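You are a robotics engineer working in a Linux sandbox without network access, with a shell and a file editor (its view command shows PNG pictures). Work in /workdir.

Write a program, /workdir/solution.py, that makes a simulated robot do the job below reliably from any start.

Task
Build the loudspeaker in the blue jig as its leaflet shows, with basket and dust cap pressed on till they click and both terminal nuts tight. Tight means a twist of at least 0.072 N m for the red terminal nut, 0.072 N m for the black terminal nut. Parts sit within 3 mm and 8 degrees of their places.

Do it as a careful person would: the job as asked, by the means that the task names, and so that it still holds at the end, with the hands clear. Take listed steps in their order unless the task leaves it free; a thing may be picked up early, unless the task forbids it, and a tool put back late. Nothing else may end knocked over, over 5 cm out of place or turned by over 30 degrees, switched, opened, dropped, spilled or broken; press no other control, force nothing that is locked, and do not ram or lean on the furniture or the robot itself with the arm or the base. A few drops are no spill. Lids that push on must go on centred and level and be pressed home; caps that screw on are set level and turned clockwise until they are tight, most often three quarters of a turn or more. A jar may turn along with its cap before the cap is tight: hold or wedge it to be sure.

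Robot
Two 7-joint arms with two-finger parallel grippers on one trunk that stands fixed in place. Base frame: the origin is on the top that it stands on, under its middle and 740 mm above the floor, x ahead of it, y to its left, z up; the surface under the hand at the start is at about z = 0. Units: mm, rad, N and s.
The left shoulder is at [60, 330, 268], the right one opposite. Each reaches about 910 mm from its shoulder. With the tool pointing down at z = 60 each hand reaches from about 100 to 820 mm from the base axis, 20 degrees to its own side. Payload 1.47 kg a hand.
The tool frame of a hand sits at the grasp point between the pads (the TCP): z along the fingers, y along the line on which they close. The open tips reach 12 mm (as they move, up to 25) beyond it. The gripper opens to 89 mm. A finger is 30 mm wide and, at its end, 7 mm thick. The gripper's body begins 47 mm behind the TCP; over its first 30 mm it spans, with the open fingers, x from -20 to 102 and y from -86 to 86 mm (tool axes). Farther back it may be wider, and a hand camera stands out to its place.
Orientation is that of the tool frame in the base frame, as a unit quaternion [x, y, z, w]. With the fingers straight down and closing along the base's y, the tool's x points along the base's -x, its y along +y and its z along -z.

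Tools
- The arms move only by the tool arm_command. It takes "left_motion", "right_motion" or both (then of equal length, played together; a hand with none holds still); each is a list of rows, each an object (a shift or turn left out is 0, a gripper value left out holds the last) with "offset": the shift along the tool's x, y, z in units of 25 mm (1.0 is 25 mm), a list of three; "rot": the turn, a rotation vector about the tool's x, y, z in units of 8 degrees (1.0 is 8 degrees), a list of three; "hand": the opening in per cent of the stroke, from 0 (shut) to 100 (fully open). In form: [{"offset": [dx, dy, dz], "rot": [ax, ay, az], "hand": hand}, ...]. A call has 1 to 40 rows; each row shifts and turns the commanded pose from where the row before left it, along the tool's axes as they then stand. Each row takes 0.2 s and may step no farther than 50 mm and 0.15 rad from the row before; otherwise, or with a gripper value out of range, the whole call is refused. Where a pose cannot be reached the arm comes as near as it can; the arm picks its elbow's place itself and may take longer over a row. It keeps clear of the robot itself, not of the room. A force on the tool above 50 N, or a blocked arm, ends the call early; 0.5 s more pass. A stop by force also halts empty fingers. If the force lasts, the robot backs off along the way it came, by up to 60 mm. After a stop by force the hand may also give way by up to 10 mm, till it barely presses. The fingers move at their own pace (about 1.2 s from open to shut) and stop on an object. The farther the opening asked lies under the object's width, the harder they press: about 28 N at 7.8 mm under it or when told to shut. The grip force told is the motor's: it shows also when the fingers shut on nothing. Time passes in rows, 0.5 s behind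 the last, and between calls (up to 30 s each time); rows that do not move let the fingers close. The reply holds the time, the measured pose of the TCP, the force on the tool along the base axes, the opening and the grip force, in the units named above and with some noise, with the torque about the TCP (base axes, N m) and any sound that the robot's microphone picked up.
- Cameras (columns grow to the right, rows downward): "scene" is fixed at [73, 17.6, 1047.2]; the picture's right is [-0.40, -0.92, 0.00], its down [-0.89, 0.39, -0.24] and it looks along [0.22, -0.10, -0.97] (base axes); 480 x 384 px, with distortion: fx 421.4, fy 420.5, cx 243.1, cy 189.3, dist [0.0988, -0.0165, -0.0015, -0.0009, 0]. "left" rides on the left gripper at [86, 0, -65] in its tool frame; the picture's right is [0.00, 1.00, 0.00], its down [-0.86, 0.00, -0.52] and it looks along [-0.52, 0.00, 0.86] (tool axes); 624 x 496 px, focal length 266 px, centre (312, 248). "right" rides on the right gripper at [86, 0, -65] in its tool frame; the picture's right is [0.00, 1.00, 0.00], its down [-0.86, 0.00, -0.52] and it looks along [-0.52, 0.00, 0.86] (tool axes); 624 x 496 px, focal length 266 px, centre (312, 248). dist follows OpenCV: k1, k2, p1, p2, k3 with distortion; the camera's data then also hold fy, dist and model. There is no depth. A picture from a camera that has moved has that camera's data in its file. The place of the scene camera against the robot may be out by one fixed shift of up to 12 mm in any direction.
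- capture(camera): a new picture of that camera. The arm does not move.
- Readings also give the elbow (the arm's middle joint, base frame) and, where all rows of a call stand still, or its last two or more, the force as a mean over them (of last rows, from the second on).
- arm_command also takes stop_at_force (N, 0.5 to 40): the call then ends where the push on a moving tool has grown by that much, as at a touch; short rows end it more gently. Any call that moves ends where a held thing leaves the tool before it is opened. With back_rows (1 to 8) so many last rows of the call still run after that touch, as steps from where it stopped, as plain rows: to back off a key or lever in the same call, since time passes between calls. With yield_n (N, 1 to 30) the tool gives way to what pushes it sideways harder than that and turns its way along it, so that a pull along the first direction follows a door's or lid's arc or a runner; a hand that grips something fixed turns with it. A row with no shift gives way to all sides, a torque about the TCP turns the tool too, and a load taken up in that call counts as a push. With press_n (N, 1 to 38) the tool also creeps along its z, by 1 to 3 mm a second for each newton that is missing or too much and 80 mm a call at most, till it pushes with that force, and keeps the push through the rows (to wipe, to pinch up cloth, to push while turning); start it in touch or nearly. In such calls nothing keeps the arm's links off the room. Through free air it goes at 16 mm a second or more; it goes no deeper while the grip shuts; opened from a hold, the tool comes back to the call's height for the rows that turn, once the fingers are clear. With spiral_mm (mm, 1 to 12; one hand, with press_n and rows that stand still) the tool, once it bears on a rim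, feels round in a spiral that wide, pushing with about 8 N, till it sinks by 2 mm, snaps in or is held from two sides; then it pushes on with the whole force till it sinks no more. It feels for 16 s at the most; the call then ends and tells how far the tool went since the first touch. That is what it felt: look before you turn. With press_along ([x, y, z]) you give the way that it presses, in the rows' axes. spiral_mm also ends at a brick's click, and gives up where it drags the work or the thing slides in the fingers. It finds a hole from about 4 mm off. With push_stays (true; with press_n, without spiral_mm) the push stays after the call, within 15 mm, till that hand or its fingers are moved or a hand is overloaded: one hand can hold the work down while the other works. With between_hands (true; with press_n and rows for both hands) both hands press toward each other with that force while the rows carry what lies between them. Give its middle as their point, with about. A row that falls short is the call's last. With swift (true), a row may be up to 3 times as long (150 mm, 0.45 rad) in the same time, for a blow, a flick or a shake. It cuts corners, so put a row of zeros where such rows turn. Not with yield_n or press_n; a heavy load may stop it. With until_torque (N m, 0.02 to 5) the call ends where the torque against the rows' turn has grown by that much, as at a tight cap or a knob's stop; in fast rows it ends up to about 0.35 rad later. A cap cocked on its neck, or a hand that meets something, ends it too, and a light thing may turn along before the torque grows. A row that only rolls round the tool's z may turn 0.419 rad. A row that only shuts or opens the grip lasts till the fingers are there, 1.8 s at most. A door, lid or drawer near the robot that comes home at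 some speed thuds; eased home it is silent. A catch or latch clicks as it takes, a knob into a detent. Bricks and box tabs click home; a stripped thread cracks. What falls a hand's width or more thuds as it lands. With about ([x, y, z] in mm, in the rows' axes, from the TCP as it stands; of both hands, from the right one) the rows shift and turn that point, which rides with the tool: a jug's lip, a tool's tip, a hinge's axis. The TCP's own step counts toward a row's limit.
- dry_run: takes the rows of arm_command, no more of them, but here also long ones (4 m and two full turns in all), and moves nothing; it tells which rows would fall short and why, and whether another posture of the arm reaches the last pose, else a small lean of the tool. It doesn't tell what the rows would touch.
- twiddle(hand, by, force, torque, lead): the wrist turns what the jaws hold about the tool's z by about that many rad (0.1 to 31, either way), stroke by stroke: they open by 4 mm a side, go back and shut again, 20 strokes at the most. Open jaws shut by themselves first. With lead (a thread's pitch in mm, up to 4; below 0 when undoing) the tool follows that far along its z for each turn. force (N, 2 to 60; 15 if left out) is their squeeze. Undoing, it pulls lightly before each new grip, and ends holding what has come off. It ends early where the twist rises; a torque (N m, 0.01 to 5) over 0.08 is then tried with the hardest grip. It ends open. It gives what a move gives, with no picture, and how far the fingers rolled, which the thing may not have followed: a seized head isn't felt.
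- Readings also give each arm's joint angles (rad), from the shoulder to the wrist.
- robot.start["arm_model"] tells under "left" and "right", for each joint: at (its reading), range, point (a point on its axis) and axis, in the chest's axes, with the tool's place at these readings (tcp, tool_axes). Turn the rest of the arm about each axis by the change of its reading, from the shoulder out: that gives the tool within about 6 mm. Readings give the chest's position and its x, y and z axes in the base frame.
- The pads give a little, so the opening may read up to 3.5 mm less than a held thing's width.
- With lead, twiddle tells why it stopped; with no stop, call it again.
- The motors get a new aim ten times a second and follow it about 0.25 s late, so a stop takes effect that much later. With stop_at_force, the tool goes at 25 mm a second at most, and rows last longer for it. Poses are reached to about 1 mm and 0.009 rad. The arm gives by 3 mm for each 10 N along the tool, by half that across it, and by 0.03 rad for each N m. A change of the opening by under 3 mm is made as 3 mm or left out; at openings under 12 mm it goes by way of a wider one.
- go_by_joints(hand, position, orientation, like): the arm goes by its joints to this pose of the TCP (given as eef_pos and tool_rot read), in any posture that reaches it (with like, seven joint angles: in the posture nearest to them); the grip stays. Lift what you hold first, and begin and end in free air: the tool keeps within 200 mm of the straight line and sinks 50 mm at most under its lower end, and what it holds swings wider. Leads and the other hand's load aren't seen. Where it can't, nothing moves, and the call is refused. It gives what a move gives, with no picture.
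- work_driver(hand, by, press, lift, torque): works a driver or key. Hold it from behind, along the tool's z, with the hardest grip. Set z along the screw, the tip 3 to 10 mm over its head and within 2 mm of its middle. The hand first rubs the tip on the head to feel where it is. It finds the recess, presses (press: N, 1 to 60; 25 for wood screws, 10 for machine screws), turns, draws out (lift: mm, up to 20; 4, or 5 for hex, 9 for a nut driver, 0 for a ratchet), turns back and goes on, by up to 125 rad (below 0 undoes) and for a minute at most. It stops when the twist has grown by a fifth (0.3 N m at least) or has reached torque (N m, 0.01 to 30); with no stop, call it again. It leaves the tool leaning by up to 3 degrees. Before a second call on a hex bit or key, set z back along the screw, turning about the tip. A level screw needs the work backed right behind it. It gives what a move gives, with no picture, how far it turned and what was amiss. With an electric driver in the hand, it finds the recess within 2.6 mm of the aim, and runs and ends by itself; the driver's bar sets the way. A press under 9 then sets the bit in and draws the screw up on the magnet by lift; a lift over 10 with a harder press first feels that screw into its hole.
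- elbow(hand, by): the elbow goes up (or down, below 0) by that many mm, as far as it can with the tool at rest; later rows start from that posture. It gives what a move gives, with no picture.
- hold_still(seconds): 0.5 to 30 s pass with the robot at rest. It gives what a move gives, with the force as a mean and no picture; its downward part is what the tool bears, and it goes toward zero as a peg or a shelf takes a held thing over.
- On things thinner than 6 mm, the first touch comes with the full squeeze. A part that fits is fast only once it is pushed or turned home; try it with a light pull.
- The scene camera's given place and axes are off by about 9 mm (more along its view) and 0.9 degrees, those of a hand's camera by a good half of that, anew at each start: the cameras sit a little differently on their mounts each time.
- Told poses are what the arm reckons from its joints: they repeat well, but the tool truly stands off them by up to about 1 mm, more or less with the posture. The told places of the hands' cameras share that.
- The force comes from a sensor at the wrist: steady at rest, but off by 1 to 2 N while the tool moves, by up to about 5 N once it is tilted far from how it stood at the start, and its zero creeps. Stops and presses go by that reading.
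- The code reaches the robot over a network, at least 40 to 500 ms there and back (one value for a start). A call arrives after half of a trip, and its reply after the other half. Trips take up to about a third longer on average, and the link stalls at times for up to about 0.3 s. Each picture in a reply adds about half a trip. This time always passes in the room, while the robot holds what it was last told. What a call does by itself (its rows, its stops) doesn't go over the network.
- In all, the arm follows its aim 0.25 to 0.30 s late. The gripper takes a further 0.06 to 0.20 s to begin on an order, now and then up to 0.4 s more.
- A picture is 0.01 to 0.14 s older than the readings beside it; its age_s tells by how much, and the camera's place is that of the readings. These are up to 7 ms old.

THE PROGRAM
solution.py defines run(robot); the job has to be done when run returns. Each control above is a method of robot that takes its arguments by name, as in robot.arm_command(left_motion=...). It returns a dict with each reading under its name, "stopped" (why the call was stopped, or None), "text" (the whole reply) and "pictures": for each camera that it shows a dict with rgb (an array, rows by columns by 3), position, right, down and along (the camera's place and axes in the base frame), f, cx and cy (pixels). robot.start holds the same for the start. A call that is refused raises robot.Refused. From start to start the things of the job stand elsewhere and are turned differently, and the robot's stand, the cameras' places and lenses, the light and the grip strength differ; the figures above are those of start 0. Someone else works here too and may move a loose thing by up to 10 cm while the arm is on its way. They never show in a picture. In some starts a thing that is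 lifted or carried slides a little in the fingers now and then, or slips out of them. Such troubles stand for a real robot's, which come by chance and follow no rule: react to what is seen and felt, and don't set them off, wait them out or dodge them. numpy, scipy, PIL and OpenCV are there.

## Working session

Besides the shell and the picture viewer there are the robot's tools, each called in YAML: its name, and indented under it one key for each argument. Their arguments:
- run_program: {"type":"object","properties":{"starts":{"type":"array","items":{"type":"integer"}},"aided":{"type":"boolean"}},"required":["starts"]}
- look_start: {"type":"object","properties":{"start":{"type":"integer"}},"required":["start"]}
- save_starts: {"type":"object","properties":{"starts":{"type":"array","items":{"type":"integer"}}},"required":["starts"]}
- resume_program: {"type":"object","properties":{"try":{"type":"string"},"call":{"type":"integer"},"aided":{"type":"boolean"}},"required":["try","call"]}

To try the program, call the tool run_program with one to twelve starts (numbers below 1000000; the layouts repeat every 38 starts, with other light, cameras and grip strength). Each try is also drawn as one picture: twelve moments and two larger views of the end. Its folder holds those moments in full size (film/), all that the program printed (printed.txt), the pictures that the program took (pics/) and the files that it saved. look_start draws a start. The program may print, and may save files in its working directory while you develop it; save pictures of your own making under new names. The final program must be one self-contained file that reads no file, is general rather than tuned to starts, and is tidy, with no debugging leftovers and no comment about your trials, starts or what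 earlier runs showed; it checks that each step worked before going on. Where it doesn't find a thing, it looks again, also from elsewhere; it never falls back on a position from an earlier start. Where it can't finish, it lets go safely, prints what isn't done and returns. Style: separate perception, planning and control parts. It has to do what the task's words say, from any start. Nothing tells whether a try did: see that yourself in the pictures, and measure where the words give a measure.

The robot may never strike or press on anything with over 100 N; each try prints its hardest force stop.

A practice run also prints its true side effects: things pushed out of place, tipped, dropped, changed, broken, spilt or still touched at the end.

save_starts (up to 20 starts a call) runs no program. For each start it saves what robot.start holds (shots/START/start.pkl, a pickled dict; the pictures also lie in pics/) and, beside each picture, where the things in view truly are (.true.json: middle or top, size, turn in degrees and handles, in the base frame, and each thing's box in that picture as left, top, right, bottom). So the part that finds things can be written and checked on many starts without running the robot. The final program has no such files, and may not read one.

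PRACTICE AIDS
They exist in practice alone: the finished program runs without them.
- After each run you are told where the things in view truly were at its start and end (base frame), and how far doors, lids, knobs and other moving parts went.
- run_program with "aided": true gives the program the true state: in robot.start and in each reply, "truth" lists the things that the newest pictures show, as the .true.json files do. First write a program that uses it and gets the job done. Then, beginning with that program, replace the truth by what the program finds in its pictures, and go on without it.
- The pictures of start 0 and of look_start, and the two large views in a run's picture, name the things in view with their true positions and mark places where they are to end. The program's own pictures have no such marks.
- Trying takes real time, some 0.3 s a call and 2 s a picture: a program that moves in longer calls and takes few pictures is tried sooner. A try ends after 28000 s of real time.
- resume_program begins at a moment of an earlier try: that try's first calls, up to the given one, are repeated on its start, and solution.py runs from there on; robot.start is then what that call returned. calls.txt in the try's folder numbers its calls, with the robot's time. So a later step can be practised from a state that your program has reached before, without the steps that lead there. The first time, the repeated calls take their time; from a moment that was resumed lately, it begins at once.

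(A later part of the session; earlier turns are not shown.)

run_program:
  starts: [205,210,211,212,214,215,216,218,219,220,221]

```text
start 205: the program ran to its end; ended at 1856 s after 920 calls; force stops 0; side effects: none; picture: runs/062_start205/film.png
truly, at the start (base frame, mm): pole plate middle [365.0, -309.0, 11.0], turned 97.0 degrees; copper ring middle [143.0, -458.0, 3.0], turned 156.0 degrees; ring magnet middle [195.0, -319.0, 6.0], turned 139.0 degrees; top plate middle [217.0, -181.0, 6.0], turned 134.0 degrees; red terminal collar middle [459.0, -345.0, 4.0], turned 133.0 degrees; black terminal collar middle [364.0, -752.0, 4.0], turned 1.0 degrees; yellow spider middle [226.0, -501.0, 4.0], turned -90.0 degrees; speaker cone middle [308.0, -670.0, 25.0], turned -149.0 degrees; gasket segment middle [178.0, -604.0, 5.0], turned -109.0 degrees; gasket segment middle [57.0, -576.0, 5.0], turned -169.0 degrees; gasket segment middle [462.0, -435.0, 5.0], turned -95.0 degrees; gasket segment middle [422.0, -689.0, 5.0], turned 85.0 degrees; speaker basket middle [394.0, -129.0, 29.0], turned -125.0 degrees; red terminal nut middle [321.0, -553.0, 6.0], turned 64.0 degrees; black terminal nut middle [292.0, -635.0, 6.0], turned 67.0 degrees; dust cap middle [418.0, -543.0, 7.0], turned 121.0 degrees
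truly, at the end (base frame, mm): pole plate middle [386.0, -435.0, 17.0], turned 36.0 degrees; top plate middle [386.0, -436.0, 26.0], turned 73.0 degrees; red terminal collar middle [309.0, -416.0, 71.0], turned 175.0 degrees; speaker cone middle [386.0, -435.0, 47.0], turned 12.0 degrees; gasket segment middle [436.0, -437.0, 73.0], turned -91.0 degrees; gasket segment middle [385.0, -486.0, 73.0], turned 179.0 degrees; gasket segment middle [336.0, -435.0, 73.0], turned 89.0 degrees; gasket segment middle [385.0, -386.0, 73.0], turned 0.0 degrees; speaker basket middle [373.0, -436.0, 57.0], turned -91.0 degrees; red terminal nut middle [308.0, -416.0, 81.0], turned 58.0 degrees; black terminal nut middle [308.0, -452.0, 81.0], turned 44.0 degrees; dust cap middle [386.0, -435.0, 66.0], turned 150.0 degrees; loudspeaker leaflet middle [611.0, -302.0, 133.0], turned -91.0 degrees; cone stand middle [490.0, -680.0, 12.0], turned -90.0 degrees; two-way speaker leaflet middle [639.0, 290.0, 133.0], turned -90.0 degrees; open speaker cabinet middle [360.0, 290.0, 49.0], turned -90.0 degrees
Trouble: the gasket segment is not where it was.
Moving the cone out of the way.
Trouble: stopped (right hand): the held thing left the tool.
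Drawing the gasket segment into the open.
Drawing the gasket segment into the open.
Trouble: stopped (right hand): the held thing left the tool.
The gasket segment has slid in the fingers.
The gasket segment has slid in the fingers.
The loudspeaker is built.
cpu 307

start 210: the program ran to its end; ended at 1748 s after 898 calls; force stops 0; side effects: none; picture: runs/062_start210/film.png
truly, at the start (base frame, mm): pole plate middle [427.0, 238.0, 11.0], turned -89.0 degrees; copper ring middle [342.0, -231.0, 3.0], turned 24.0 degrees; ring magnet middle [247.0, 163.0, 6.0], turned 42.0 degrees; top plate middle [247.0, -37.0, 6.0], turned -21.0 degrees; red terminal collar middle [266.0, -105.0, 4.0], turned -25.0 degrees; yellow spider middle [492.0, -260.0, 4.0], turned -59.0 degrees; speaker cone middle [451.0, -137.0, 24.0], turned 26.0 degrees; gasket segment middle [246.0, -447.0, 5.0], turned 161.0 degrees; gasket segment middle [331.0, -306.0, 5.0], turned -61.0 degrees; gasket segment middle [240.0, -337.0, 5.0], turned 27.0 degrees; gasket segment middle [346.0, -424.0, 5.0], turned -109.0 degrees; speaker basket middle [393.0, 71.0, 29.0], turned -99.0 degrees; black terminal nut middle [510.0, -11.0, 6.0], turned 39.0 degrees; dust cap middle [343.0, -41.0, 7.0], turned -138.0 degrees; cone stand middle [490.0, -380.0, 12.0], turned -90.0 degrees; loudspeaker leaflet middle [647.0, -68.0, 133.0], turned -90.0 degrees
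truly, at the end (base frame, mm): pole plate middle [385.0, -135.0, 17.0], turned -110.0 degrees; copper ring middle [386.0, -135.0, 17.0], turned -51.0 degrees; ring magnet middle [386.0, -136.0, 17.0], turned 13.0 degrees; top plate middle [386.0, -136.0, 26.0], turned -53.0 degrees; red terminal collar middle [309.0, -116.0, 71.0], turned -116.0 degrees; yellow spider middle [386.0, -136.0, 44.0], turned -16.0 degrees; speaker cone middle [385.0, -136.0, 47.0], turned 29.0 degrees; gasket segment middle [387.0, -86.0, 73.0], turned -1.0 degrees; gasket segment middle [336.0, -135.0, 73.0], turned 89.0 degrees; gasket segment middle [385.0, -186.0, 73.0], turned 179.0 degrees; gasket segment middle [436.0, -137.0, 73.0], turned -91.0 degrees; speaker basket middle [373.0, -136.0, 57.0], turned -91.0 degrees; red terminal nut middle [308.0, -116.0, 81.0], turned 149.0 degrees; black terminal nut middle [307.0, -152.0, 81.0], turned -43.0 degrees; dust cap middle [385.0, -136.0, 66.0], turned -124.0 degrees; loudspeaker leaflet middle [647.0, -68.0, 133.0], turned -90.0 degrees
Moving the cone out of the way.
Trouble: the fingers do not hold the pole plate.
Drawing the gasket segment into the open.
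The loudspeaker is built.
cpu 133

start 211: the program ran to its end; ended at 1803 s after 1012 calls; force stops 6, the hardest at 69 N; side effects: none; picture: runs/062_start211/film.png
truly, at the start (base frame, mm): pole plate middle [179.0, -192.0, 11.0], turned 34.0 degrees; copper ring middle [311.0, -322.0, 3.0], turned 9.0 degrees; ring magnet middle [297.0, -22.0, 6.0], turned -114.0 degrees; top plate middle [373.0, 76.0, 6.0], turned 114.0 degrees; red terminal collar middle [368.0, -328.0, 4.0], turned 5.0 degrees; black terminal collar middle [270.0, -122.0, 4.0], turned -50.0 degrees; yellow spider middle [443.0, -393.0, 4.0], turned 101.0 degrees; speaker cone middle [395.0, -222.0, 30.0], turned -90.0 degrees; gasket segment middle [336.0, -459.0, 5.0], turned -79.0 degrees; gasket segment middle [506.0, -291.0, 5.0], turned 74.0 degrees; gasket segment middle [204.0, -404.0, 5.0], turned -60.0 degrees; speaker basket middle [536.0, 77.0, 29.0], turned -167.0 degrees; red terminal nut middle [255.0, -308.0, 6.0], turned 106.0 degrees; black terminal nut middle [207.0, -312.0, 6.0], turned -84.0 degrees; cone stand middle [490.0, -480.0, 12.0], turned -90.0 degrees; loudspeaker leaflet middle [648.0, -252.0, 133.0], turned -90.0 degrees
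truly, at the end (base frame, mm): pole plate middle [385.0, -235.0, 17.0], turned -113.0 degrees; copper ring middle [386.0, -236.0, 17.0], turned 32.0 degrees; ring magnet middle [386.0, -235.0, 17.0], turned -151.0 degrees; top plate middle [386.0, -234.0, 26.0], turned -169.0 degrees; red terminal collar middle [368.0, -328.0, 4.0], turned 5.0 degrees; black terminal collar middle [270.0, -122.0, 4.0], turned -50.0 degrees; yellow spider middle [443.0, -393.0, 4.0], turned 101.0 degrees; speaker cone middle [174.0, -59.0, 24.0], turned -33.0 degrees; gasket segment middle [336.0, -459.0, 5.0], turned -79.0 degrees; gasket segment middle [506.0, -291.0, 5.0], turned 74.0 degrees; gasket segment middle [101.0, -425.0, 5.0], turned 137.0 degrees; gasket segment middle [204.0, -404.0, 5.0], turned -60.0 degrees; speaker basket middle [387.0, -238.0, 60.0], turned -83.0 degrees; red terminal nut middle [255.0, -308.0, 6.0], turned 106.0 degrees; black terminal nut middle [207.0, -312.0, 6.0], turned -84.0 degrees; dust cap middle [191.0, -506.0, 7.0], turned -15.0 degrees
Moving the cone out of the way.
Trouble: stopped in row 5 (right hand): the held thing left the tool.
Trouble: stopped in row 6 (right hand): the held thing left the tool.
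Trouble: stopped in row 5 (right hand): the held thing left the tool.
Trouble: stopped (right hand): the held thing left the tool.
Trouble: the basket did not click.
Trouble: the basket did not click.
Trouble: the basket did not click.
Trouble: the basket did not click.
Trouble: the basket did not click.
Trouble: the basket did not click.
Trouble: the basket did not click.
Trouble: the basket did not click.
Trouble: the basket did not click.
Trouble: the basket did not click.
Trouble: the basket did not click.
Trouble: the basket did not click.
Trouble: the basket did not click.
Trouble: the basket did not click.
Trouble: the basket did not click.
Trouble: the basket did not click.
Trouble: the basket did not click.
Trouble: the basket did not click.
Trouble: the basket did not click.
Trouble: the basket did not click.
Trouble: the basket did not click.
Trouble: the basket did not click.
Trouble: the basket did not click.
Trouble: the basket did not click.
Trouble: the basket did not click.
Giving up: too many tries failed.
Not done: basket, black collar, red collar, red nut, black nut, spider, cone, dust cap, gasket segment, gasket segment, gasket segment, gasket segment
cpu 74

start 212: the program ran to its end; ended at 1659 s after 973 calls; force stops 0; side effects: none; picture: runs/062_start212/film.png
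truly, at the start (base frame, mm): pole plate middle [78.0, -150.0, 11.0], turned 47.0 degrees; copper ring middle [248.0, -151.0, 3.0], turned -119.0 degrees; ring magnet middle [172.0, -40.0, 6.0], turned -113.0 degrees; top plate middle [334.0, -129.0, 6.0], turned 77.0 degrees; black terminal collar middle [251.0, -551.0, 4.0], turned 43.0 degrees; yellow spider middle [248.0, -289.0, 4.0], turned 93.0 degrees; speaker cone middle [366.0, -426.0, 24.0], turned -160.0 degrees; gasket segment middle [413.0, -311.0, 5.0], turned 7.0 degrees; gasket segment middle [226.0, -381.0, 5.0], turned 83.0 degrees; gasket segment middle [485.0, -237.0, 5.0], turned -39.0 degrees; gasket segment middle [164.0, -317.0, 5.0], turned 77.0 degrees; speaker basket middle [420.0, 23.0, 29.0], turned -28.0 degrees; red terminal nut middle [268.0, -34.0, 6.0], turned 11.0 degrees; dust cap middle [612.0, -524.0, 7.0], turned -172.0 degrees; cone stand middle [490.0, -480.0, 12.0], turned -90.0 degrees; loudspeaker leaflet middle [639.0, -235.0, 133.0], turned -90.0 degrees
truly, at the end (base frame, mm): copper ring middle [386.0, -235.0, 17.0], turned 12.0 degrees; ring magnet middle [386.0, -235.0, 17.0], turned -169.0 degrees; top plate middle [386.0, -235.0, 26.0], turned 66.0 degrees; yellow spider middle [386.0, -235.0, 44.0], turned 168.0 degrees; speaker cone middle [385.0, -235.0, 47.0], turned -134.0 degrees; gasket segment middle [387.0, -185.0, 73.0], turned 0.0 degrees; gasket segment middle [437.0, -235.0, 73.0], turned -90.0 degrees; gasket segment middle [386.0, -285.0, 73.0], turned -180.0 degrees; gasket segment middle [336.0, -235.0, 73.0], turned 90.0 degrees; speaker basket middle [373.0, -235.0, 57.0], turned -90.0 degrees; red terminal nut middle [308.0, -217.0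, 81.0], turned -83.0 degrees; black terminal nut middle [308.0, -253.0, 81.0], turned 122.0 degrees; dust cap middle [385.0, -235.0, 66.0], turned -158.0 degrees; loudspeaker leaflet middle [639.0, -235.0, 133.0], turned -90.0 degrees; two-way speaker leaflet middle [639.0, 490.0, 133.0], turned -90.0 degrees; cone stand middle [490.0, -480.0, 12.0], turned -90.0 degrees
Trouble: the fingers do not hold the pole plate.
Trouble: stopped in row 6 (right hand): the held thing left the tool.
The copper ring has slid in the fingers.
Trouble: stopped (right hand): the held thing left the tool.
Drawing the black nut into the open.
The loudspeaker is built.
cpu 182

start 214: the program ran to its end; ended at 1690 s after 951 calls; force stops 0; side effects: none; picture: runs/062_start214/film.png
truly, at the start (base frame, mm): pole plate middle [332.0, -44.0, 11.0], turned -60.0 degrees; copper ring middle [232.0, 61.0, 3.0], turned -136.0 degrees; ring magnet middle [171.0, 139.0, 6.0], turned -37.0 degrees; top plate middle [261.0, -349.0, 6.0], turned 122.0 degrees; red terminal collar middle [425.0, -271.0, 4.0], turned 50.0 degrees; black terminal collar middle [316.0, -280.0, 4.0], turned -118.0 degrees; yellow spider middle [159.0, -177.0, 4.0], turned 135.0 degrees; speaker cone middle [372.0, -473.0, 25.0], turned -65.0 degrees; gasket segment middle [168.0, -248.0, 5.0], turned -1.0 degrees; gasket segment middle [56.0, -244.0, 5.0], turned 176.0 degrees; gasket segment middle [457.0, -200.0, 5.0], turned 96.0 degrees; speaker basket middle [435.0, 133.0, 29.0], turned -65.0 degrees; red terminal nut middle [255.0, -73.0, 6.0], turned 27.0 degrees; black terminal nut middle [270.0, -423.0, 6.0], turned 74.0 degrees; dust cap middle [435.0, -55.0, 7.0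], turned -1.0 degrees; cone stand middle [440.0, -430.0, 12.0], turned -90.0 degrees
truly, at the end (base frame, mm): pole plate middle [336.0, -185.0, 17.0], turned -75.0 degrees; copper ring middle [336.0, -185.0, 17.0], turned -167.0 degrees; top plate middle [336.0, -186.0, 26.0], turned -149.0 degrees; red terminal collar middle [258.0, -166.0, 71.0], turned 6.0 degrees; black terminal collar middle [258.0, -202.0, 71.0], turned 93.0 degrees; speaker cone middle [335.0, -185.0, 47.0], turned 10.0 degrees; gasket segment middle [386.0, -185.0, 73.0], turned -90.0 degrees; gasket segment middle [336.0, -235.0, 73.0], turned 180.0 degrees; gasket segment middle [336.0, -136.0, 73.0], turned 0.0 degrees; gasket segment middle [286.0, -186.0, 73.0], turned 91.0 degrees; speaker basket middle [323.0, -186.0, 57.0], turned -91.0 degrees; red terminal nut middle [258.0, -166.0, 81.0], turned -27.0 degrees; black terminal nut middle [258.0, -202.0, 81.0], turned 111.0 degrees; dust cap middle [335.0, -185.0, 66.0], turned -16.0 degrees; loudspeaker leaflet middle [589.0, -185.0, 133.0], turned -90.0 degrees; two-way speaker leaflet middle [588.0, 540.0, 133.0], turned -90.0 degrees
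Drawing the gasket segment into the open.
Drawing the gasket segment into the open.
Drawing the gasket segment into the open.
Drawing the gasket segment into the open.
The loudspeaker is built.
cpu 213

start 215: the program ran to its end; ended at 1729 s after 960 calls; force stops 0; side effects: none; picture: runs/062_start215/film.png
truly, at the start (base frame, mm): pole plate middle [313.0, -297.0, 11.0], turned -5.0 degrees; copper ring middle [202.0, -213.0, 3.0], turned -145.0 degrees; ring magnet middle [397.0, -73.0, 6.0], turned 148.0 degrees; top plate middle [187.0, -382.0, 6.0], turned 171.0 degrees; red terminal collar middle [210.0, -660.0, 4.0], turned -47.0 degrees; black terminal collar middle [504.0, -448.0, 4.0], turned -135.0 degrees; yellow spider middle [161.0, -495.0, 4.0], turned -30.0 degrees; speaker cone middle [384.0, -436.0, 31.0], turned -23.0 degrees; gasket segment middle [296.0, -651.0, 5.0], turned -103.0 degrees; gasket segment middle [290.0, -555.0, 5.0], turned -129.0 degrees; gasket segment middle [384.0, -688.0, 5.0], turned -102.0 degrees; gasket segment middle [96.0, -628.0, 5.0], turned 109.0 degrees; speaker basket middle [451.0, -210.0, 29.0], turned -101.0 degrees; red terminal nut middle [304.0, -772.0, 6.0], turned 86.0 degrees; black terminal nut middle [211.0, -591.0, 6.0], turned 1.0 degrees; dust cap middle [397.0, -323.0, 7.0], turned -12.0 degrees
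truly, at the end (base frame, mm): pole plate middle [385.0, -436.0, 17.0], turned -34.0 degrees; ring magnet middle [385.0, -436.0, 17.0], turned 100.0 degrees; black terminal collar middle [307.0, -454.0, 71.0], turned -60.0 degrees; speaker cone middle [385.0, -436.0, 47.0], turned -118.0 degrees; gasket segment middle [335.0, -436.0, 73.0], turned 90.0 degrees; gasket segment middle [385.0, -486.0, 73.0], turned -180.0 degrees; gasket segment middle [384.0, -386.0, 73.0], turned 0.0 degrees; gasket segment middle [434.0, -436.0, 73.0], turned -91.0 degrees; speaker basket middle [372.0, -435.0, 57.0], turned -90.0 degrees; red terminal nut middle [307.0, -417.0, 81.0], turned 155.0 degrees; black terminal nut middle [307.0, -453.0, 81.0], turned 101.0 degrees; dust cap middle [385.0, -436.0, 68.0], turned -57.0 degrees; loudspeaker leaflet middle [649.0, -406.0, 133.0], turned -90.0 degrees; cone stand middle [490.0, -680.0, 12.0], turned -90.0 degrees; two-way speaker leaflet middle [639.0, 290.0, 133.0], turned -90.0 degrees; open speaker cabinet middle [360.0, 290.0, 49.0], turned -90.0 degrees
Moving the cone out of the way.
Trouble: the fingers do not hold the ring magnet.
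Drawing the red nut into the open.
Drawing the red nut into the open.
The cone has slid in the fingers.
Trouble: stopped (right hand): the held thing left the tool.
The gasket segment has slid in the fingers.
The gasket segment has slid in the fingers.
The loudspeaker is built.
cpu 338

start 216: the program ran to its end; ended at 1692 s after 890 calls; force stops 0; side effects: none; picture: runs/062_start216/film.png
truly, at the start (base frame, mm): pole plate middle [93.0, -157.0, 11.0], turned 43.0 degrees; copper ring middle [304.0, 2.0, 3.0], turned 121.0 degrees; ring magnet middle [226.0, -83.0, 6.0], turned -54.0 degrees; top plate middle [172.0, -258.0, 6.0], turned 166.0 degrees; red terminal collar middle [509.0, -118.0, 4.0], turned -97.0 degrees; black terminal collar middle [367.0, -329.0, 4.0], turned -116.0 degrees; yellow spider middle [434.0, -81.0, 4.0], turned -61.0 degrees; speaker cone middle [401.0, -165.0, 25.0], turned 54.0 degrees; gasket segment middle [261.0, -274.0, 5.0], turned -46.0 degrees; gasket segment middle [349.0, -407.0, 5.0], turned 80.0 degrees; gasket segment middle [161.0, -349.0, 5.0], turned 73.0 degrees; gasket segment middle [406.0, -495.0, 5.0], turned 74.0 degrees; speaker basket middle [499.0, 82.0, 29.0], turned 115.0 degrees; red terminal nut middle [464.0, -320.0, 6.0], turned -166.0 degrees; black terminal nut middle [329.0, -527.0, 6.0], turned -139.0 degrees; dust cap middle [234.0, -463.0, 7.0], turned 72.0 degrees
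truly, at the end (base frame, mm): copper ring middle [385.0, -235.0, 17.0], turned 125.0 degrees; ring magnet middle [385.0, -234.0, 17.0], turned -170.0 degrees; red terminal collar middle [307.0, -218.0, 71.0], turned -177.0 degrees; black terminal collar middle [308.0, -253.0, 71.0], turned -130.0 degrees; yellow spider middle [385.0, -234.0, 44.0], turned -135.0 degrees; speaker cone middle [385.0, -234.0, 47.0], turned -16.0 degrees; gasket segment middle [384.0, -184.0, 73.0], turned 0.0 degrees; gasket segment middle [385.0, -285.0, 73.0], turned -180.0 degrees; gasket segment middle [435.0, -234.0, 73.0], turned -89.0 degrees; gasket segment middle [335.0, -235.0, 73.0], turned 90.0 degrees; speaker basket middle [372.0, -234.0, 57.0], turned -89.0 degrees; red terminal nut middle [306.0, -218.0, 81.0], turned 176.0 degrees; black terminal nut middle [307.0, -254.0, 81.0], turned -159.0 degrees; dust cap middle [385.0, -234.0, 66.0], turned 131.0 degrees; loudspeaker leaflet middle [639.0, -235.0, 133.0], turned -90.0 degrees; two-way speaker leaflet middle [639.0, 490.0, 133.0], turned -90.0 degrees
Trouble: the fingers do not hold the pole plate.
Moving the cone out of the way.
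Drawing the gasket segment into the open.
The loudspeaker is built.
cpu 160

start 218: the program ran to its end; ended at 1502 s after 903 calls; force stops 0; side effects: none; picture: runs/062_start218/film.png
truly, at the start (base frame, mm): pole plate middle [221.0, 208.0, 11.0], turned 63.0 degrees; copper ring middle [244.0, 116.0, 3.0], turned 34.0 degrees; ring magnet middle [446.0, 140.0, 6.0], turned 157.0 degrees; top plate middle [163.0, -49.0, 6.0], turned 118.0 degrees; red terminal collar middle [474.0, -164.0, 4.0], turned 64.0 degrees; black terminal collar middle [317.0, 39.0, 4.0], turned 39.0 degrees; yellow spider middle [356.0, -253.0, 4.0], turned -94.0 degrees; speaker cone middle [254.0, -382.0, 24.0], turned -35.0 degrees; gasket segment middle [166.0, -157.0, 5.0], turned -167.0 degrees; gasket segment middle [615.0, -456.0, 5.0], turned 171.0 degrees; gasket segment middle [405.0, -436.0, 5.0], turned -82.0 degrees; gasket segment middle [257.0, -300.0, 5.0], turned 133.0 degrees; speaker basket middle [426.0, -12.0, 29.0], turned -3.0 degrees; red terminal nut middle [249.0, -84.0, 6.0], turned -119.0 degrees; black terminal nut middle [618.0, -374.0, 6.0], turned 99.0 degrees; dust cap middle [250.0, -137.0, 7.0], turned 67.0 degrees
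truly, at the end (base frame, mm): pole plate middle [385.0, -135.0, 17.0], turned 62.0 degrees; copper ring middle [386.0, -135.0, 17.0], turned -10.0 degrees; ring magnet middle [386.0, -136.0, 17.0], turned 144.0 degrees; red terminal collar middle [309.0, -117.0, 71.0], turned 17.0 degrees; black terminal collar middle [308.0, -152.0, 71.0], turned -10.0 degrees; yellow spider middle [386.0, -136.0, 44.0], turned -6.0 degrees; speaker cone middle [386.0, -136.0, 47.0], turned 9.0 degrees; gasket segment middle [387.0, -86.0, 73.0], turned -1.0 degrees; gasket segment middle [385.0, -186.0, 73.0], turned 179.0 degrees; gasket segment middle [436.0, -137.0, 73.0], turned -90.0 degrees; gasket segment middle [336.0, -136.0, 73.0], turned 89.0 degrees; speaker basket middle [373.0, -136.0, 57.0], turned -91.0 degrees; red terminal nut middle [308.0, -116.0, 81.0], turned 177.0 degrees; black terminal nut middle [307.0, -152.0, 81.0], turned 63.0 degrees; dust cap middle [386.0, -136.0, 66.0], turned 21.0 degrees; loudspeaker leaflet middle [632.0, -104.0, 133.0], turned -92.0 degrees
The loudspeaker is built.
cpu 163

start 219: the program ran to its end; ended at 1650 s after 1004 calls; force stops 0; side effects: none; picture: runs/062_start219/film.png
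truly, at the start (base frame, mm): pole plate middle [401.0, -120.0, 11.0], turned -112.0 degrees; copper ring middle [326.0, -98.0, 3.0], turned 13.0 degrees; ring magnet middle [185.0, 82.0, 6.0], turned 7.0 degrees; top plate middle [248.0, -106.0, 6.0], turned -177.0 degrees; black terminal collar middle [329.0, -463.0, 4.0], turned 141.0 degrees; yellow spider middle [413.0, -320.0, 4.0], turned -163.0 degrees; speaker cone middle [386.0, -366.0, 25.0], turned -80.0 degrees; gasket segment middle [207.0, -401.0, 5.0], turned 74.0 degrees; gasket segment middle [188.0, -296.0, 5.0], turned 86.0 degrees; gasket segment middle [477.0, -553.0, 5.0], turned -170.0 degrees; speaker basket middle [451.0, 74.0, 29.0], turned 176.0 degrees; red terminal nut middle [144.0, -208.0, 6.0], turned -34.0 degrees; black terminal nut middle [507.0, -310.0, 6.0], turned 170.0 degrees; dust cap middle [272.0, -413.0, 7.0], turned 62.0 degrees; cone stand middle [490.0, -480.0, 12.0], turned -90.0 degrees; loudspeaker leaflet middle [645.0, -242.0, 133.0], turned -91.0 degrees
truly, at the end (base frame, mm): pole plate middle [386.0, -235.0, 17.0], turned -138.0 degrees; copper ring middle [385.0, -235.0, 17.0], turned -17.0 degrees; ring magnet middle [385.0, -236.0, 17.0], turned -51.0 degrees; top plate middle [385.0, -236.0, 26.0], turned 152.0 degrees; black terminal collar middle [308.0, -253.0, 71.0], turned 101.0 degrees; yellow spider middle [385.0, -235.0, 44.0], turned 167.0 degrees; speaker cone middle [385.0, -235.0, 47.0], turned 121.0 degrees; gasket segment middle [385.0, -186.0, 73.0], turned 0.0 degrees; gasket segment middle [336.0, -235.0, 73.0], turned 90.0 degrees; gasket segment middle [435.0, -236.0, 73.0], turned -90.0 degrees; gasket segment middle [385.0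, -286.0, 73.0], turned 180.0 degrees; speaker basket middle [372.0, -235.0, 57.0], turned -91.0 degrees; red terminal nut middle [307.0, -217.0, 81.0], turned -83.0 degrees; black terminal nut middle [307.0, -253.0, 81.0], turned 87.0 degrees; dust cap middle [385.0, -235.0, 66.0], turned 61.0 degrees; loudspeaker leaflet middle [650.0, -245.0, 133.0], turned -91.0 degrees
Trouble: stopped in row 6 (right hand): the held thing left the tool.
Moving the cone out of the way.
Drawing the gasket segment into the open.
The loudspeaker is built.
cpu 157

start 220: the program ran to its end; ended at 1853 s after 1053 calls; force stops 0; side effects: none; picture: runs/062_start220/film.png
truly, at the start (base frame, mm): pole plate middle [218.0, -15.0, 11.0], turned -7.0 degrees; copper ring middle [166.0, -274.0, 3.0], turned -91.0 degrees; ring magnet middle [238.0, 100.0, 6.0], turned -108.0 degrees; red terminal collar middle [59.0, -157.0, 4.0], turned -74.0 degrees; black terminal collar middle [96.0, -97.0, 4.0], turned -6.0 degrees; yellow spider middle [277.0, -379.0, 4.0], turned 96.0 degrees; speaker cone middle [478.0, -420.0, 24.0], turned -83.0 degrees; gasket segment middle [150.0, -402.0, 5.0], turned 3.0 degrees; gasket segment middle [383.0, -463.0, 5.0], turned -142.0 degrees; gasket segment middle [-23.0, -183.0, 5.0], turned -48.0 degrees; gasket segment middle [385.0, -212.0, 5.0], turned 84.0 degrees; speaker basket middle [367.0, 95.0, 29.0], turned -90.0 degrees; red terminal nut middle [320.0, -31.0, 6.0], turned 60.0 degrees; black terminal nut middle [231.0, -285.0, 6.0], turned -149.0 degrees; dust cap middle [272.0, -228.0, 7.0], turned 52.0 degrees; loudspeaker leaflet middle [539.0, -135.0, 133.0], turned -90.0 degrees
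truly, at the end (base frame, mm): pole plate middle [285.0, -135.0, 17.0], turned -38.0 degrees; ring magnet middle [286.0, -136.0, 17.0], turned 177.0 degrees; red terminal collar middle [208.0, -118.0, 71.0], turned -90.0 degrees; speaker cone middle [285.0, -136.0, 47.0], turned -15.0 degrees; gasket segment middle [335.0, -136.0, 73.0], turned -89.0 degrees; gasket segment middle [235.0, -137.0, 73.0], turned 91.0 degrees; gasket segment middle [74.0, -146.0, 5.0], turned -48.0 degrees; gasket segment middle [285.0, -86.0, 73.0], turned 1.0 degrees; speaker basket middle [272.0, -136.0, 57.0], turned -90.0 degrees; red terminal nut middle [207.0, -118.0, 81.0], turned 39.0 degrees; black terminal nut middle [207.0, -154.0, 81.0], turned 101.0 degrees; dust cap middle [285.0, -135.0, 68.0], turned 68.0 degrees; two-way speaker leaflet middle [539.0, 590.0, 133.0], turned -90.0 degrees; damping block middle [390.0, 470.0, 15.0], turned -90.0 degrees; damping block middle [390.0, 400.0, 15.0], turned -90.0 degrees; port tube middle [410.0, 330.0, 24.0], turned -90.0 degrees
 thing = self.free(thing, waiting)
  File "solution.py", line 2147, in free
    thing = self.drag(thing, drag)
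  File "solution.py", line 2190, in drag
    self.find_lost()
    ~~~~~~~~~~~~~~^^
  File "solution.py", line 2028, in find_lost
    self.take_stock(area)
    ~~~~~~~~~~~~~~~^^^^^^
  File "solution.py", line 2017, in take_stock
    self.scene.discover(self.views, area)
    ~~~~~~~~~~~~~~~~~~~^^^^^^^^^^^^^^^^^^
  File "solution.py", line 1060, in discover
    for thing in cone_candidates(chart, self) if shape is CONE else chart.candidates(shape, count):
                                                                    ~~~~~~~~~~~~~~~~^^^^^^^^^^^^^^
  File "solution.py", line 797, in candidates
    scores = np.array([np.mean([cv2.filter2D(layer, -1, cv2.warpAffine(pattern, spin, pattern.shape),
                                ~~~~~~~~~~~~^^^^^^^^^^^^^^^^^^^^^^^^^^^^^^^^^^^^^^^^^^^^^^^^^^^^^^^^^
                                             borderType=cv2.BORDER_CONSTANT)
                                             ^^^^^^^^^^^^^^^^^^^^^^^^^^^^^^^
cv2.error: OpenCV(4.12.0) :-1: error: (-5:Bad argument) in function 'filter2D'
> Overload resolution failed:
>  - src is not a numpy array, neither a scalar
>  - Expected Ptr<cv::UMat> for argument 'src'


Giving up: the work no longer sits in the jig.
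Trouble: there is no clear way for the arm.
Trouble: there is no clear way for the arm.
Trouble: there is no clear way for the arm.
Trouble: there is no clear way for the arm.
Trouble: there is no clear way for the arm.
Trouble: there is no clear way for the arm.
Trouble: there is no clear way for the arm.
Trouble: there is no clear way for the arm.
Trouble: there is no clear way for the arm.
Trouble: there is no clear way for the arm.
Trouble: there is no clear way for the arm.
Trouble: there is no clear way for the arm.
Trouble: there is no clear way for the arm.
Trouble: there is no clear way for the arm.
Trouble: there is no clear way for the arm.
Trouble: there is no clear way for the arm.
Trouble: there is no clear way for the arm.
Trouble: there is no clear way for the arm.
Trouble: there is no clear way for the arm.
Trouble: there is no clear way for the arm.
Trouble: there is no clear way for the arm.
Trouble: there is no clear way for the arm.
Trouble: there is no clear way for the arm.
Trouble: there is no clear way for the arm.
Trouble: there is no clear way for the arm.
The hand could not be taken clear.
Not done: basket, gasket segment
cpu 377

start 221: the program ran to its end; ended at 1639 s after 969 calls; force stops 0; side effects: none; picture: runs/062_start221/film.png
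truly, at the start (base frame, mm): pole plate middle [126.0, -105.0, 11.0], turned 8.0 degrees; copper ring middle [358.0, -36.0, 3.0], turned -26.0 degrees; ring magnet middle [215.0, 171.0, 6.0], turned -110.0 degrees; top plate middle [239.0, -22.0, 6.0], turned -157.0 degrees; red terminal collar middle [233.0, -347.0, 4.0], turned -141.0 degrees; black terminal collar middle [348.0, -153.0, 4.0], turned -138.0 degrees; yellow spider middle [311.0, -249.0, 4.0], turned 160.0 degrees; speaker cone middle [314.0, -432.0, 24.0], turned 73.0 degrees; gasket segment middle [389.0, -232.0, 5.0], turned -78.0 degrees; gasket segment middle [113.0, -207.0, 5.0], turned 99.0 degrees; gasket segment middle [398.0, -462.0, 5.0], turned -152.0 degrees; gasket segment middle [159.0, -419.0, 5.0], turned -93.0 degrees; speaker basket middle [367.0, 95.0, 29.0], turned -90.0 degrees; red terminal nut middle [162.0, -306.0, 6.0], turned -163.0 degrees; dust cap middle [196.0, -251.0, 7.0], turned 67.0 degrees; loudspeaker leaflet middle [546.0, -152.0, 133.0], turned -91.0 degrees
truly, at the end (base frame, mm): pole plate middle [286.0, -135.0, 17.0], turned -22.0 degrees; copper ring middle [285.0, -135.0, 17.0], turned -56.0 degrees; ring magnet middle [286.0, -135.0, 17.0], turned -155.0 degrees; top plate middle [286.0, -135.0, 26.0], turned 172.0 degrees; red terminal collar middle [209.0, -117.0, 71.0], turned -24.0 degrees; black terminal collar middle [209.0, -153.0, 71.0], turned 91.0 degrees; yellow spider middle [286.0, -134.0, 44.0], turned 175.0 degrees; speaker cone middle [286.0, -135.0, 47.0], turned 128.0 degrees; gasket segment middle [286.0, -85.0, 73.0], turned 0.0 degrees; gasket segment middle [236.0, -136.0, 73.0], turned 90.0 degrees; gasket segment middle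 [286.0, -184.0, 73.0], turned 179.0 degrees; gasket segment middle [336.0, -136.0, 73.0], turned -90.0 degrees; speaker basket middle [273.0, -135.0, 57.0], turned -90.0 degrees; red terminal nut middle [208.0, -116.0, 81.0], turned -96.0 degrees; black terminal nut middle [208.0, -152.0, 81.0], turned 55.0 degrees; dust cap middle [286.0, -135.0, 66.0], turned -23.0 degrees
Drawing the black nut into the open.
Drawing the gasket segment into the open.
The loudspeaker is built.
cpu 213
```

```bash
cd /workdir; ./pr 062_start211 150 | grep -n "" | sed -n '/--- basket/,$p' | head -90
```

```text
85:--- basket 516.3 300
86:locate basket [-0.1 -0.2 -0.4] [539.7 65.7 -0.1] 0.79
87:down basket lean 0 18.5 18.1 True [-0.3 0.2 -0.3 -0.1 -0.1 -0.2]
88:grip [0.3 0.1 0 0 0 0.1] 0.82
89:load 18.1 [0.3 0 0 0 0 -0.3] 0.4
90:seat [0.1 -0.3 -0.1 0 -0.1 -0.1] [-0.4 -0.1 2.5] False
91:built basket [-0.6 0.3 -0.5 0 -2.2 0.5] 0.81 True
92:press [0.4 0.4 -4.3] [0.7 -0.1 1.6] 33.6 
93:press [0.6 0.3 -4.8] [-1.7 -0.6 8] 33.6 
94:press [0.2 0 -4.9] [0.5 -1.1 6.5] 33.6 
95:press [0.3 -0.2 -4.9] [-1.3 0.7 10.3] 34.0 
96:press [0.5 -0.2 -5] [-3.4 -2.2 15.4] 34.0 
97:press [0.5 0 -5] [-3.1 -2.7 17.2] 34.0 
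98:press [0.6 -0.1 -5] [-2.7 -1.9 20.7] 34.4 
99:press [0.6 0 -5.1] [-2.4 -2.2 22.6] 34.4 
100:press [0.6 0.1 -5.1] [-3.2 -2.6 24.8] 34.9 
101:press [0.6 0 -5.2] [-3 -1.8 28.6] 34.9 
102:press [0.5 0.2 -5.2] [-2.6 -1.9 30.5] 35.1 
103:press [0.4 0.3 -5.3] [-4.3 -3 35.3] 35.6 
104:press [0.5 0.1 -5.3] [-3.2 -1.4 36.6] 35.6 
105:press [0.6 0.1 -5.5] [-5.1 -2.5 41.1] 36.4 
106:press [0.5 0.2 -5.6] [-3.9 -0.6 42.4] 36.4 
107:Trouble: the basket did not click.
108:--- basket 596.8 349
109:press [0 0.3 -4.6] [0.6 -0.1 0.7] 32.3 
110:press [0.5 0.5 -5.1] [-0.2 0.1 4.5] 32.3 
111:press [0.6 0.1 -5.2] [-0.3 1.1 6.9] 32.3 
112:press [0.7 0.1 -5.2] [-1.4 0.6 9.4] 32.3 
113:press [0.7 0 -5.2] [-1.5 -0.3 13.5] 32.8 
114:press [0.8 0 -5.3] [-2.5 -1 16] 32.8 
115:press [0.6 0.3 -5.3] [-3 -1.6 20.1] 33.2 
116:press [0.5 0.2 -5.4] [-1.5 -0.3 21.4] 33.2 
117:press [0.6 0.2 -5.4] [-2.6 -0.8 23.5] 33.6 
118:press [0.5 0.3 -5.5] [-3.3 -1.2 28.2] 33.6 
119:press [0.7 0 -5.5] [-3.3 -0.3 30] 34.0 
120:press [0.7 0.1 -5.6] [-3.9 -0.7 34.2] 34.4 
121:press [0.5 0.3 -5.6] [-3.4 -0.6 35.9] 34.4 
122:press [0.2 0.6 -5.7] [-3.8 -1.3 39.7] 34.9 
123:press [0.3 0.7 -5.5] [-3.5 -0.3 41.5] 35.1 
124:press [0.1 0.5 -6.9] [-6.3 -0.7 45.5] 41.6 
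125:Trouble: the basket did not click.
126:--- basket 636.4 372
127:press [0 0 -4.7] [0.3 0.1 1] 33.2 
128:press [0.3 0.1 -5] [-0.5 -0.1 3] 33.2 
129:press [0.3 0.1 -5] [-0.9 -1.1 7.4] 33.2 
130:press [0.4 0.2 -5.1] [-2.1 -1.5 10] 33.6 
131:press [0.6 -0.2 -5.2] [-3.6 -0.3 14.6] 34.0 
132:press [0.5 -0.1 -5.2] [-3 -0.8 16.3] 34.0 
133:press [0.4 0 -5.2] [-2.7 -0.9 17.8] 34.0 
134:press [0.5 0 -5.3] [-4.4 -2 22.7] 34.4 
135:press [0.3 0.2 -5.3] [-4 -1.9 24.5] 34.9 
136:press [0.5 0 -5.4] [-4.9 -1.6 28.5] 34.9 
137:press [0.4 0.1 -5.4] [-4.5 -1.3 30.5] 35.1 
138:press [0.3 0.4 -5.6] [-4.8 -2 34.4] 35.6 
139:press [0.5 0.2 -5.7] [-5 -1 36.3] 35.6 
140:press [0.4 0.3 -5.7] [-5.6 -1.6 40.8] 36.4 
141:press [0.2 0.7 -7.3] [-5.2 -0.9 41.7] 43.5 
142:press [0.3 0.7 -4.3] [0.2 0.2 0.4] 40.5 
143:press [0.8 0.6 -5.3] [-0.6 1.2 4.2] 41.2 
144:press [0.8 0.5 -5.5] [-0.3 0.8 6.2] 41.2 
145:press [0.8 0.4 -5.6] [0.6 0.4 7.9] 41.2 
146:press [0.5 -0.1 -6.3] [-0.6 0.3 10.6] 41.6 
147:press [0.5 0 -6.4] [-0.1 -0.3 12.4] 42.0 
148:press [0.4 0.1 -6.5] [-1.7 -1.1 17.2] 42.4 
149:press [0.5 0.2 -6.6] [-2.9 -1.6 19.9] 42.8 
150:press [0.5 0.2 -6.7] [-2.8 -0.5 23.5] 43.3 
151:press [0.6 0.1 -6.8] [-3.8 -0.7 26.1] 43.5 
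152:Trouble: the basket did not click.
153:--- basket 690.9 405
154:press [0 -0.1 -4.6] [0.6 0 0.6] 33.2 
155:press [0.4 0 -4.9] [-0.5 -0.4 3.2] 33.2 
156:press [0.4 0 -4.9] [-0.7 -1.3 7.5] 33.2 
157:press [0.4 0 -4.9] [-1.9 -1.6 9.9] 33.2 
158:press [0.8 0 -5] [-4 -2.4 15] 33.6 
159:press [0.7 0 -5] [-2.5 -1.1 16.2] 33.6 
160:press [0.6 0.1 -5.1] [-3 -1.6 20.1] 34.0 
161:press [0.4 0.3 -5.1] [-2.6 -1.8 22] 34.0 
162:press [0.5 0.2 -5.2] [-2.7 -0.9 24] 34.4 
163:press [0.5 0.2 -5.3] [-3.2 -0.9 28.2] 34.9 
164:press [0.5 0.2 -5.3] [-4.2 -1.7 30.6] 34.9 
165:press [0.4 0.2 -5.4] [-3.7 -0.7 33.9] 35.1 
166:press [0.3 0.2 -5.4] [-3.6 -0.8 35.9] 35.6 
167:press [0.2 0.3 -5.6] [-5.2 -1.5 40.6] 36.0 
168:press [0.2 0.2 -5.7] [-4.1 -0.2 41.7] 36.0 
169:press [0.3 0.1 -5.7] [-4.9 -0.4 44.3] 36.4 
170:Trouble: the basket did not click.
171:--- basket 729.6 428
172:press [0.3 0.3 -4.9] [0.1 0.1 1] 34.9 
173:press [0.5 0.3 -5.2] [-0.1 -0.2 2.6] 34.9 
174:press [0.7 0.2 -5.3] [-0.5 0.6 6.7] 34.9 
```

```bash
cd /workdir; cat src/j_handling.py
```

```text
# ======================================================================================
# Control: handling loose parts
# ======================================================================================


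class Handler(Observer):
    """Picks parts up and sets them down.

    `overreach` is how much farther the fingertips reach than modelled, and `failed` are the grasps that went wrong.
    """

    def __init__(self, robot):
        super().__init__(robot)
        self.overreach, self.failed, self.vain_searches = 0.0, [], Counter()

    def feel_table(self):
        """Touches the table, to learn how far the fingertips reach as the camera reckons it."""
        arm, spots = self.arm, free_spots(self.scene, MAGNET, self.scene.jig.place)
        ways = (way for spot in spots for way in reaches_down(self.planner, spot, range(0, 360, 30), 20, arm.posture))
        arm.set_opening(20)
        way = self.head_for(ways, 'touch the table')
        arm.glide(shift(z=7) @ way.pose, stop_at_force=TOUCH)
        if not arm.line(shift(z=-7) @ way.pose, 1.0, stop_at_force=4):
            raise Trouble('the table was not felt')
        self.overreach = arm.pose[2, 3] - way.pose[2, 3]
        arm.glide(way.hover)

    def search(self, shape):
        """Gives a loose part, after looking again from elsewhere while one like it is missing."""
        scene = self.scene
        for look_again in (self.look_all_over, self.look_under_cone, self.look_round_jig, self.look_all_over):
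            if shape in scene.missing():
                look_again(shape)
        known = [thing for thing in scene.loose if thing.shape is shape]
        if not known:
            self.vain_searches[shape] += 1
            raise (Trouble if self.vain_searches[shape] < 5 else Mishap)(f'the {shape} was not found')
        return max(known, key=lambda thing: thing.place[2] > 20)

    def look_all_over(self, shape):
        area = self.scene.area(self.scene.jig.place, 1000)
        self.survey(area, 8)
        self.take_stock(area, shape)

    def look_under_cone(self, shape):
        for cone in [thing for thing in self.scene.loose if thing.shape is CONE]:
            area = self.scene.area(cone.middle, 120)
            self.clear_away([cone], [Thing(CONE, cone.pose)])
            self.survey(area, 3)
            self.take_stock(area, shape)

    def look_round_jig(self, shape):
        jig = self.scene.jig
        self.look_from(low_viewpoints(self.planner, self.camera, jig, self.arm.hand))
        self.take_stock(self.scene.area(jig.place, 160), shape)

    def clear_away(self, things, waiting):
        """Moves some things away from others, which wait for their turn."""
        for thing in things:
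            print(f'Moving the {thing.shape} out of the way.')
            self.take(thing, waiting=waiting)
            self.set_aside([other.middle for other in waiting])

    def open_ways(self, ways):
        """Yields the ways that are unlike those that have failed, and that the arm has a route to."""
        cut_off = []
        for way in ways:
            if (all(length(step_between(way.pose, pose)) > 22 for pose in self.failed)
                    and all(length((way.posture - posture) * JOINT_COSTS) > 0.7 for posture in cut_off)):
                if self.planner.route(self.arm.posture, way.posture, Hand(way.opening, self.scene.load)):
                    yield way
                else:
                    cut_off.append(way.posture)

    def head_for(self, ways, purpose):
        """Goes to the start of the first of some ways that the arm gets to. Gives that way."""
        for way in itertools.islice(self.open_ways(ways), 6):
            try:
                self.arm.travel(way.hover, way.posture)
                return way
            except NoWay:
                self.failed.append(way.pose)
        self.failed = []
        raise Trouble(f'there is no way to {purpose}')

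    def free(self, thing, waiting):
        """Makes a thing fit to be taken, by moving its neighbours or by drawing it into the open. Gives the thing."""
        planner, scene, start = self.planner, self.scene, self.arm.posture
        for attempt in range(6):
            movable = [other for other in scene.loose if other.shape in GRIPS and other not in (thing, *waiting)]
            in_the_way = [other for other in scene.overhanging(thing, thing.highest) if other in movable]
            if not in_the_way:
                grasp = next(self.open_ways(grasps(planner, thing, start)), None)
                will_do = grasp and (grasp.easy or attempt > 3)
                drag = None if will_do else next(self.open_ways(drags(planner, thing, start)), None)
                if drag:
                    thing = self.drag(thing, drag)
                    continue
                if grasp:
                    return thing
                in_the_way = (blockers(planner, self.open_ways(grasps(planner, thing, start, movable)), movable)
                              or blockers(planner, drags(planner, thing, start, movable), movable))
            if not in_the_way:
                break
            self.clear_away(in_the_way, [*waiting, thing])
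        self.failed = []
        scene.loose.sort(key=lambda other: other is thing)
        views = self.look_at(thing)
        self.locate(thing, views + self.look_at(thing, [view.eye for view in views]))
        raise Trouble(f'there is no way to take the {thing.shape}')

    def approach(self, thing, way):
        """Goes to the start of a way to a thing and measures the thing. Gives the pose that the way now leads to."""
        arm, hold = self.arm, inverse(way.pose) @ thing.pose
        arm.set_opening(way.opening)
        views = self.look_at(thing, [carry(way.hover, self.camera.mount[:3, 3])])
        self.failed.append(way.pose)
        arm.travel(way.hover, way.posture)
        self.failed.pop()
        self.locate(thing, views + [self.look()])
        return thing.pose @ inverse(hold) @ shift(z=-self.overreach)

    def drag(self, thing, way):
        """Draws a thing over the table with the fingertips. Gives it as it is found afterwards."""
        arm, pull = self.arm, shift(*(way.path[-1] - way.hover)[:3, 3])
        pose = self.approach(thing, way)
        if length(step_between(way.pose, pose)[3:]) > 4:
            return thing
        print(f'Drawing the {thing.shape} into the open.')
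        self.failed.append(way.pose)
        self.lose(thing)
        arm.glide(shift(z=6) @ pose, stop_at_force=TOUCH)
        if arm.line(shift(z=-3) @ pose, 0.5, stop_at_force=3):
            arm.line(shift(z=-1) @ arm.aim)
        print('  drag', pull[:2, 3].round(), pose[:3, 1:3].T.round(1).tolist(), step_between(pose, arm.pose).round(1), arm.reading('contact_force'))  # DEV
        arm.line(pull @ arm.aim, 4, stop_at_force=12)
        print('  drag', step_between(pose, arm.pose).round(1), arm.reading('contact_force'), arm.reply['stopped'])  # DEV
        arm.line(shift(z=5) @ arm.aim)
        arm.glide(shift(*(way.hover - way.pose)[:3, 3]) @ arm.aim, 15)
        self.find_lost()
        self.search(thing.shape)
        alike = [other for other in self.scene.loose if other.shape is thing.shape]
        return min(alike, key=lambda other: apart(other.pose, pull @ thing.pose))

    def choose_grasp(self, thing, suits):
        """The best grasp of a thing, if possible one that suits; and whether it does."""
        options = self.open_ways(grasps(self.planner, thing, self.arm.posture))
        best = next(options)
        for grasp in itertools.takewhile(lambda grasp: suits and not grasp.lean, itertools.chain([best], options)):
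            if grasp.square and suits(Load(thing.shape, inverse(grasp.pose) @ thing.pose, grasp.width)):
                return grasp, True
        return best, False

    def take(self, thing, suits=None, waiting=()):
        """Picks up a loose thing, if it can in a way that suits. Tells whether it does."""
        arm, scene = self.arm, self.scene
        for _ in range(3):
            thing = self.free(thing, waiting)
            grasp, suited = self.choose_grasp(thing, suits)
            pose = self.approach(thing, grasp)
            if length(step_between(grasp.pose, pose)[3:]) < 4:
                break
        else:
            raise Trouble(f'it is not clear how the {thing.shape} lies')
        self.failed.append(pose)
        self.lose(thing)
        suited = self.reach_in(pose) and suited
        arm.set_opening(0)
        scene.load = Load(thing.shape, inverse(arm.pose) @ thing.pose, grasp.width)
        scene.load.pose[1, 3] = carry(inverse(pose), thing.place)[1]
        print('  down', thing.shape, 'lean', grasp.lean, grasp.width, arm.opening, suited, step_between(pose, arm.pose).round(1))  # DEV
        self.feel_load()
        self.measure_grip()
        self.failed.pop()
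        if thing.shape in REVERSIBLE and abs(pitch_for(scene.load.pose) - np.mean(PITCHES)) > 90:
            scene.load.pose = scene.load.turned_over().pose
        arm.glide(hover_over(shift(*(grasp.hover - grasp.pose)[:3, 3]) @ pose, arm.hand, UP, 0), 15)
        self.feel_load()
        return suited

    def reach_in(self, pose):
        """Brings the fingers round a thing. Tells if they got all the way; a thing that lies askew stops them early."""
        arm = self.arm
        try:
            arm.glide(pose, stop_at_force=TOUCH)
            return True
        except Trouble:
            if length((arm.pose - pose)[:3, 3]) > 3.5:
                raise
            arm.line(arm.aim @ shift(z=-1))
            return False

    def holds(self):
        return self.scene.load and abs(self.arm.opening + 1 - self.scene.load.width) < 4.5

    def feel_load(self):
        if not self.holds():
            raise Trouble(f'the fingers do not hold the {self.scene.load.shape}')

    def measure_grip(self):
        """Measures how the closing fingers have moved the part, while it still lies where it did."""
        load, view = self.scene.load, self.arm.look()
        held = Thing(load.shape, view.tool @ load.pose)
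        fitted, support = refine(held, [view], self.scene.around(held), 4, 0.05)
        print('  grip', step_between(load.pose, inverse(view.tool) @ fitted.pose).round(1), round(support, 2))  # DEV
        NOTE('grip', held, [view], self.scene.around(held))  # DEV
        if support > 0.7 and (load.shape is GASKET or length(fitted.skin() - held.skin()).max() > 1.4):
            load.pose = inverse(view.tool) @ fitted.pose

    def load_has_slid(self, limit=1.1):
        """Checks how the held part sits in the fingers."""
        load, view = self.scene.load, self.arm.look()
        self.feel_load()
        fitted, slide = sliding(Thing(load.shape, view.tool @ load.pose), view)
        print('  load', self.arm.opening, step_between(load.pose, inverse(view.tool) @ fitted.pose).round(1), round(slide, 1))  # DEV
        NOTE('load', Thing(load.shape, view.tool @ load.pose), [view])  # DEV
        if slide > limit:
            load.pose = inverse(view.tool) @ fitted.pose
        return slide > limit

    def release(self, way):
        """Lets go of the load and lifts the hand."""
        self.arm.set_opening(way.opening)
        self.views, self.lost, self.scene.load = [], None, None
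        self.arm.rise(way.hover[2, 3] - self.arm.aim[2, 3])

    def set_aside(self, shunned=()):
        """Sets the held part down where it is easy to take, away from some places."""
        arm, scene, load = self.arm, self.scene, self.scene.load
        spots = list(itertools.islice(free_spots(scene, load.shape, arm.pose[:3, 3], shunned), 10))
        way = self.head_for(settings_down(self.planner, load, spots, arm.posture), f'put the {load.shape} down')
        doubt = 5.0 if self.load_has_slid() else 1.5
        thing = Thing(load.shape, way.pose @ load.pose)
        if not arm.line(shift(z=doubt + 3.5) @ way.pose, stop_at_force=TOUCH):
            arm.line(shift(z=-doubt) @ way.pose, 1.0, stop_at_force=3)
        print('  aside', way.pose[:3, 3].round(), round(tilt_of(thing.pose)), step_between(way.pose, arm.pose).round(1))  # DEV
        self.feel_load()
        self.release(way)
        if tilt_of(thing.pose) > 1:
            self.lose(thing)
            self.find_lost()
        else:
            scene.loose.insert(0, Thing(load.shape, levelled(thing, 0)))
```

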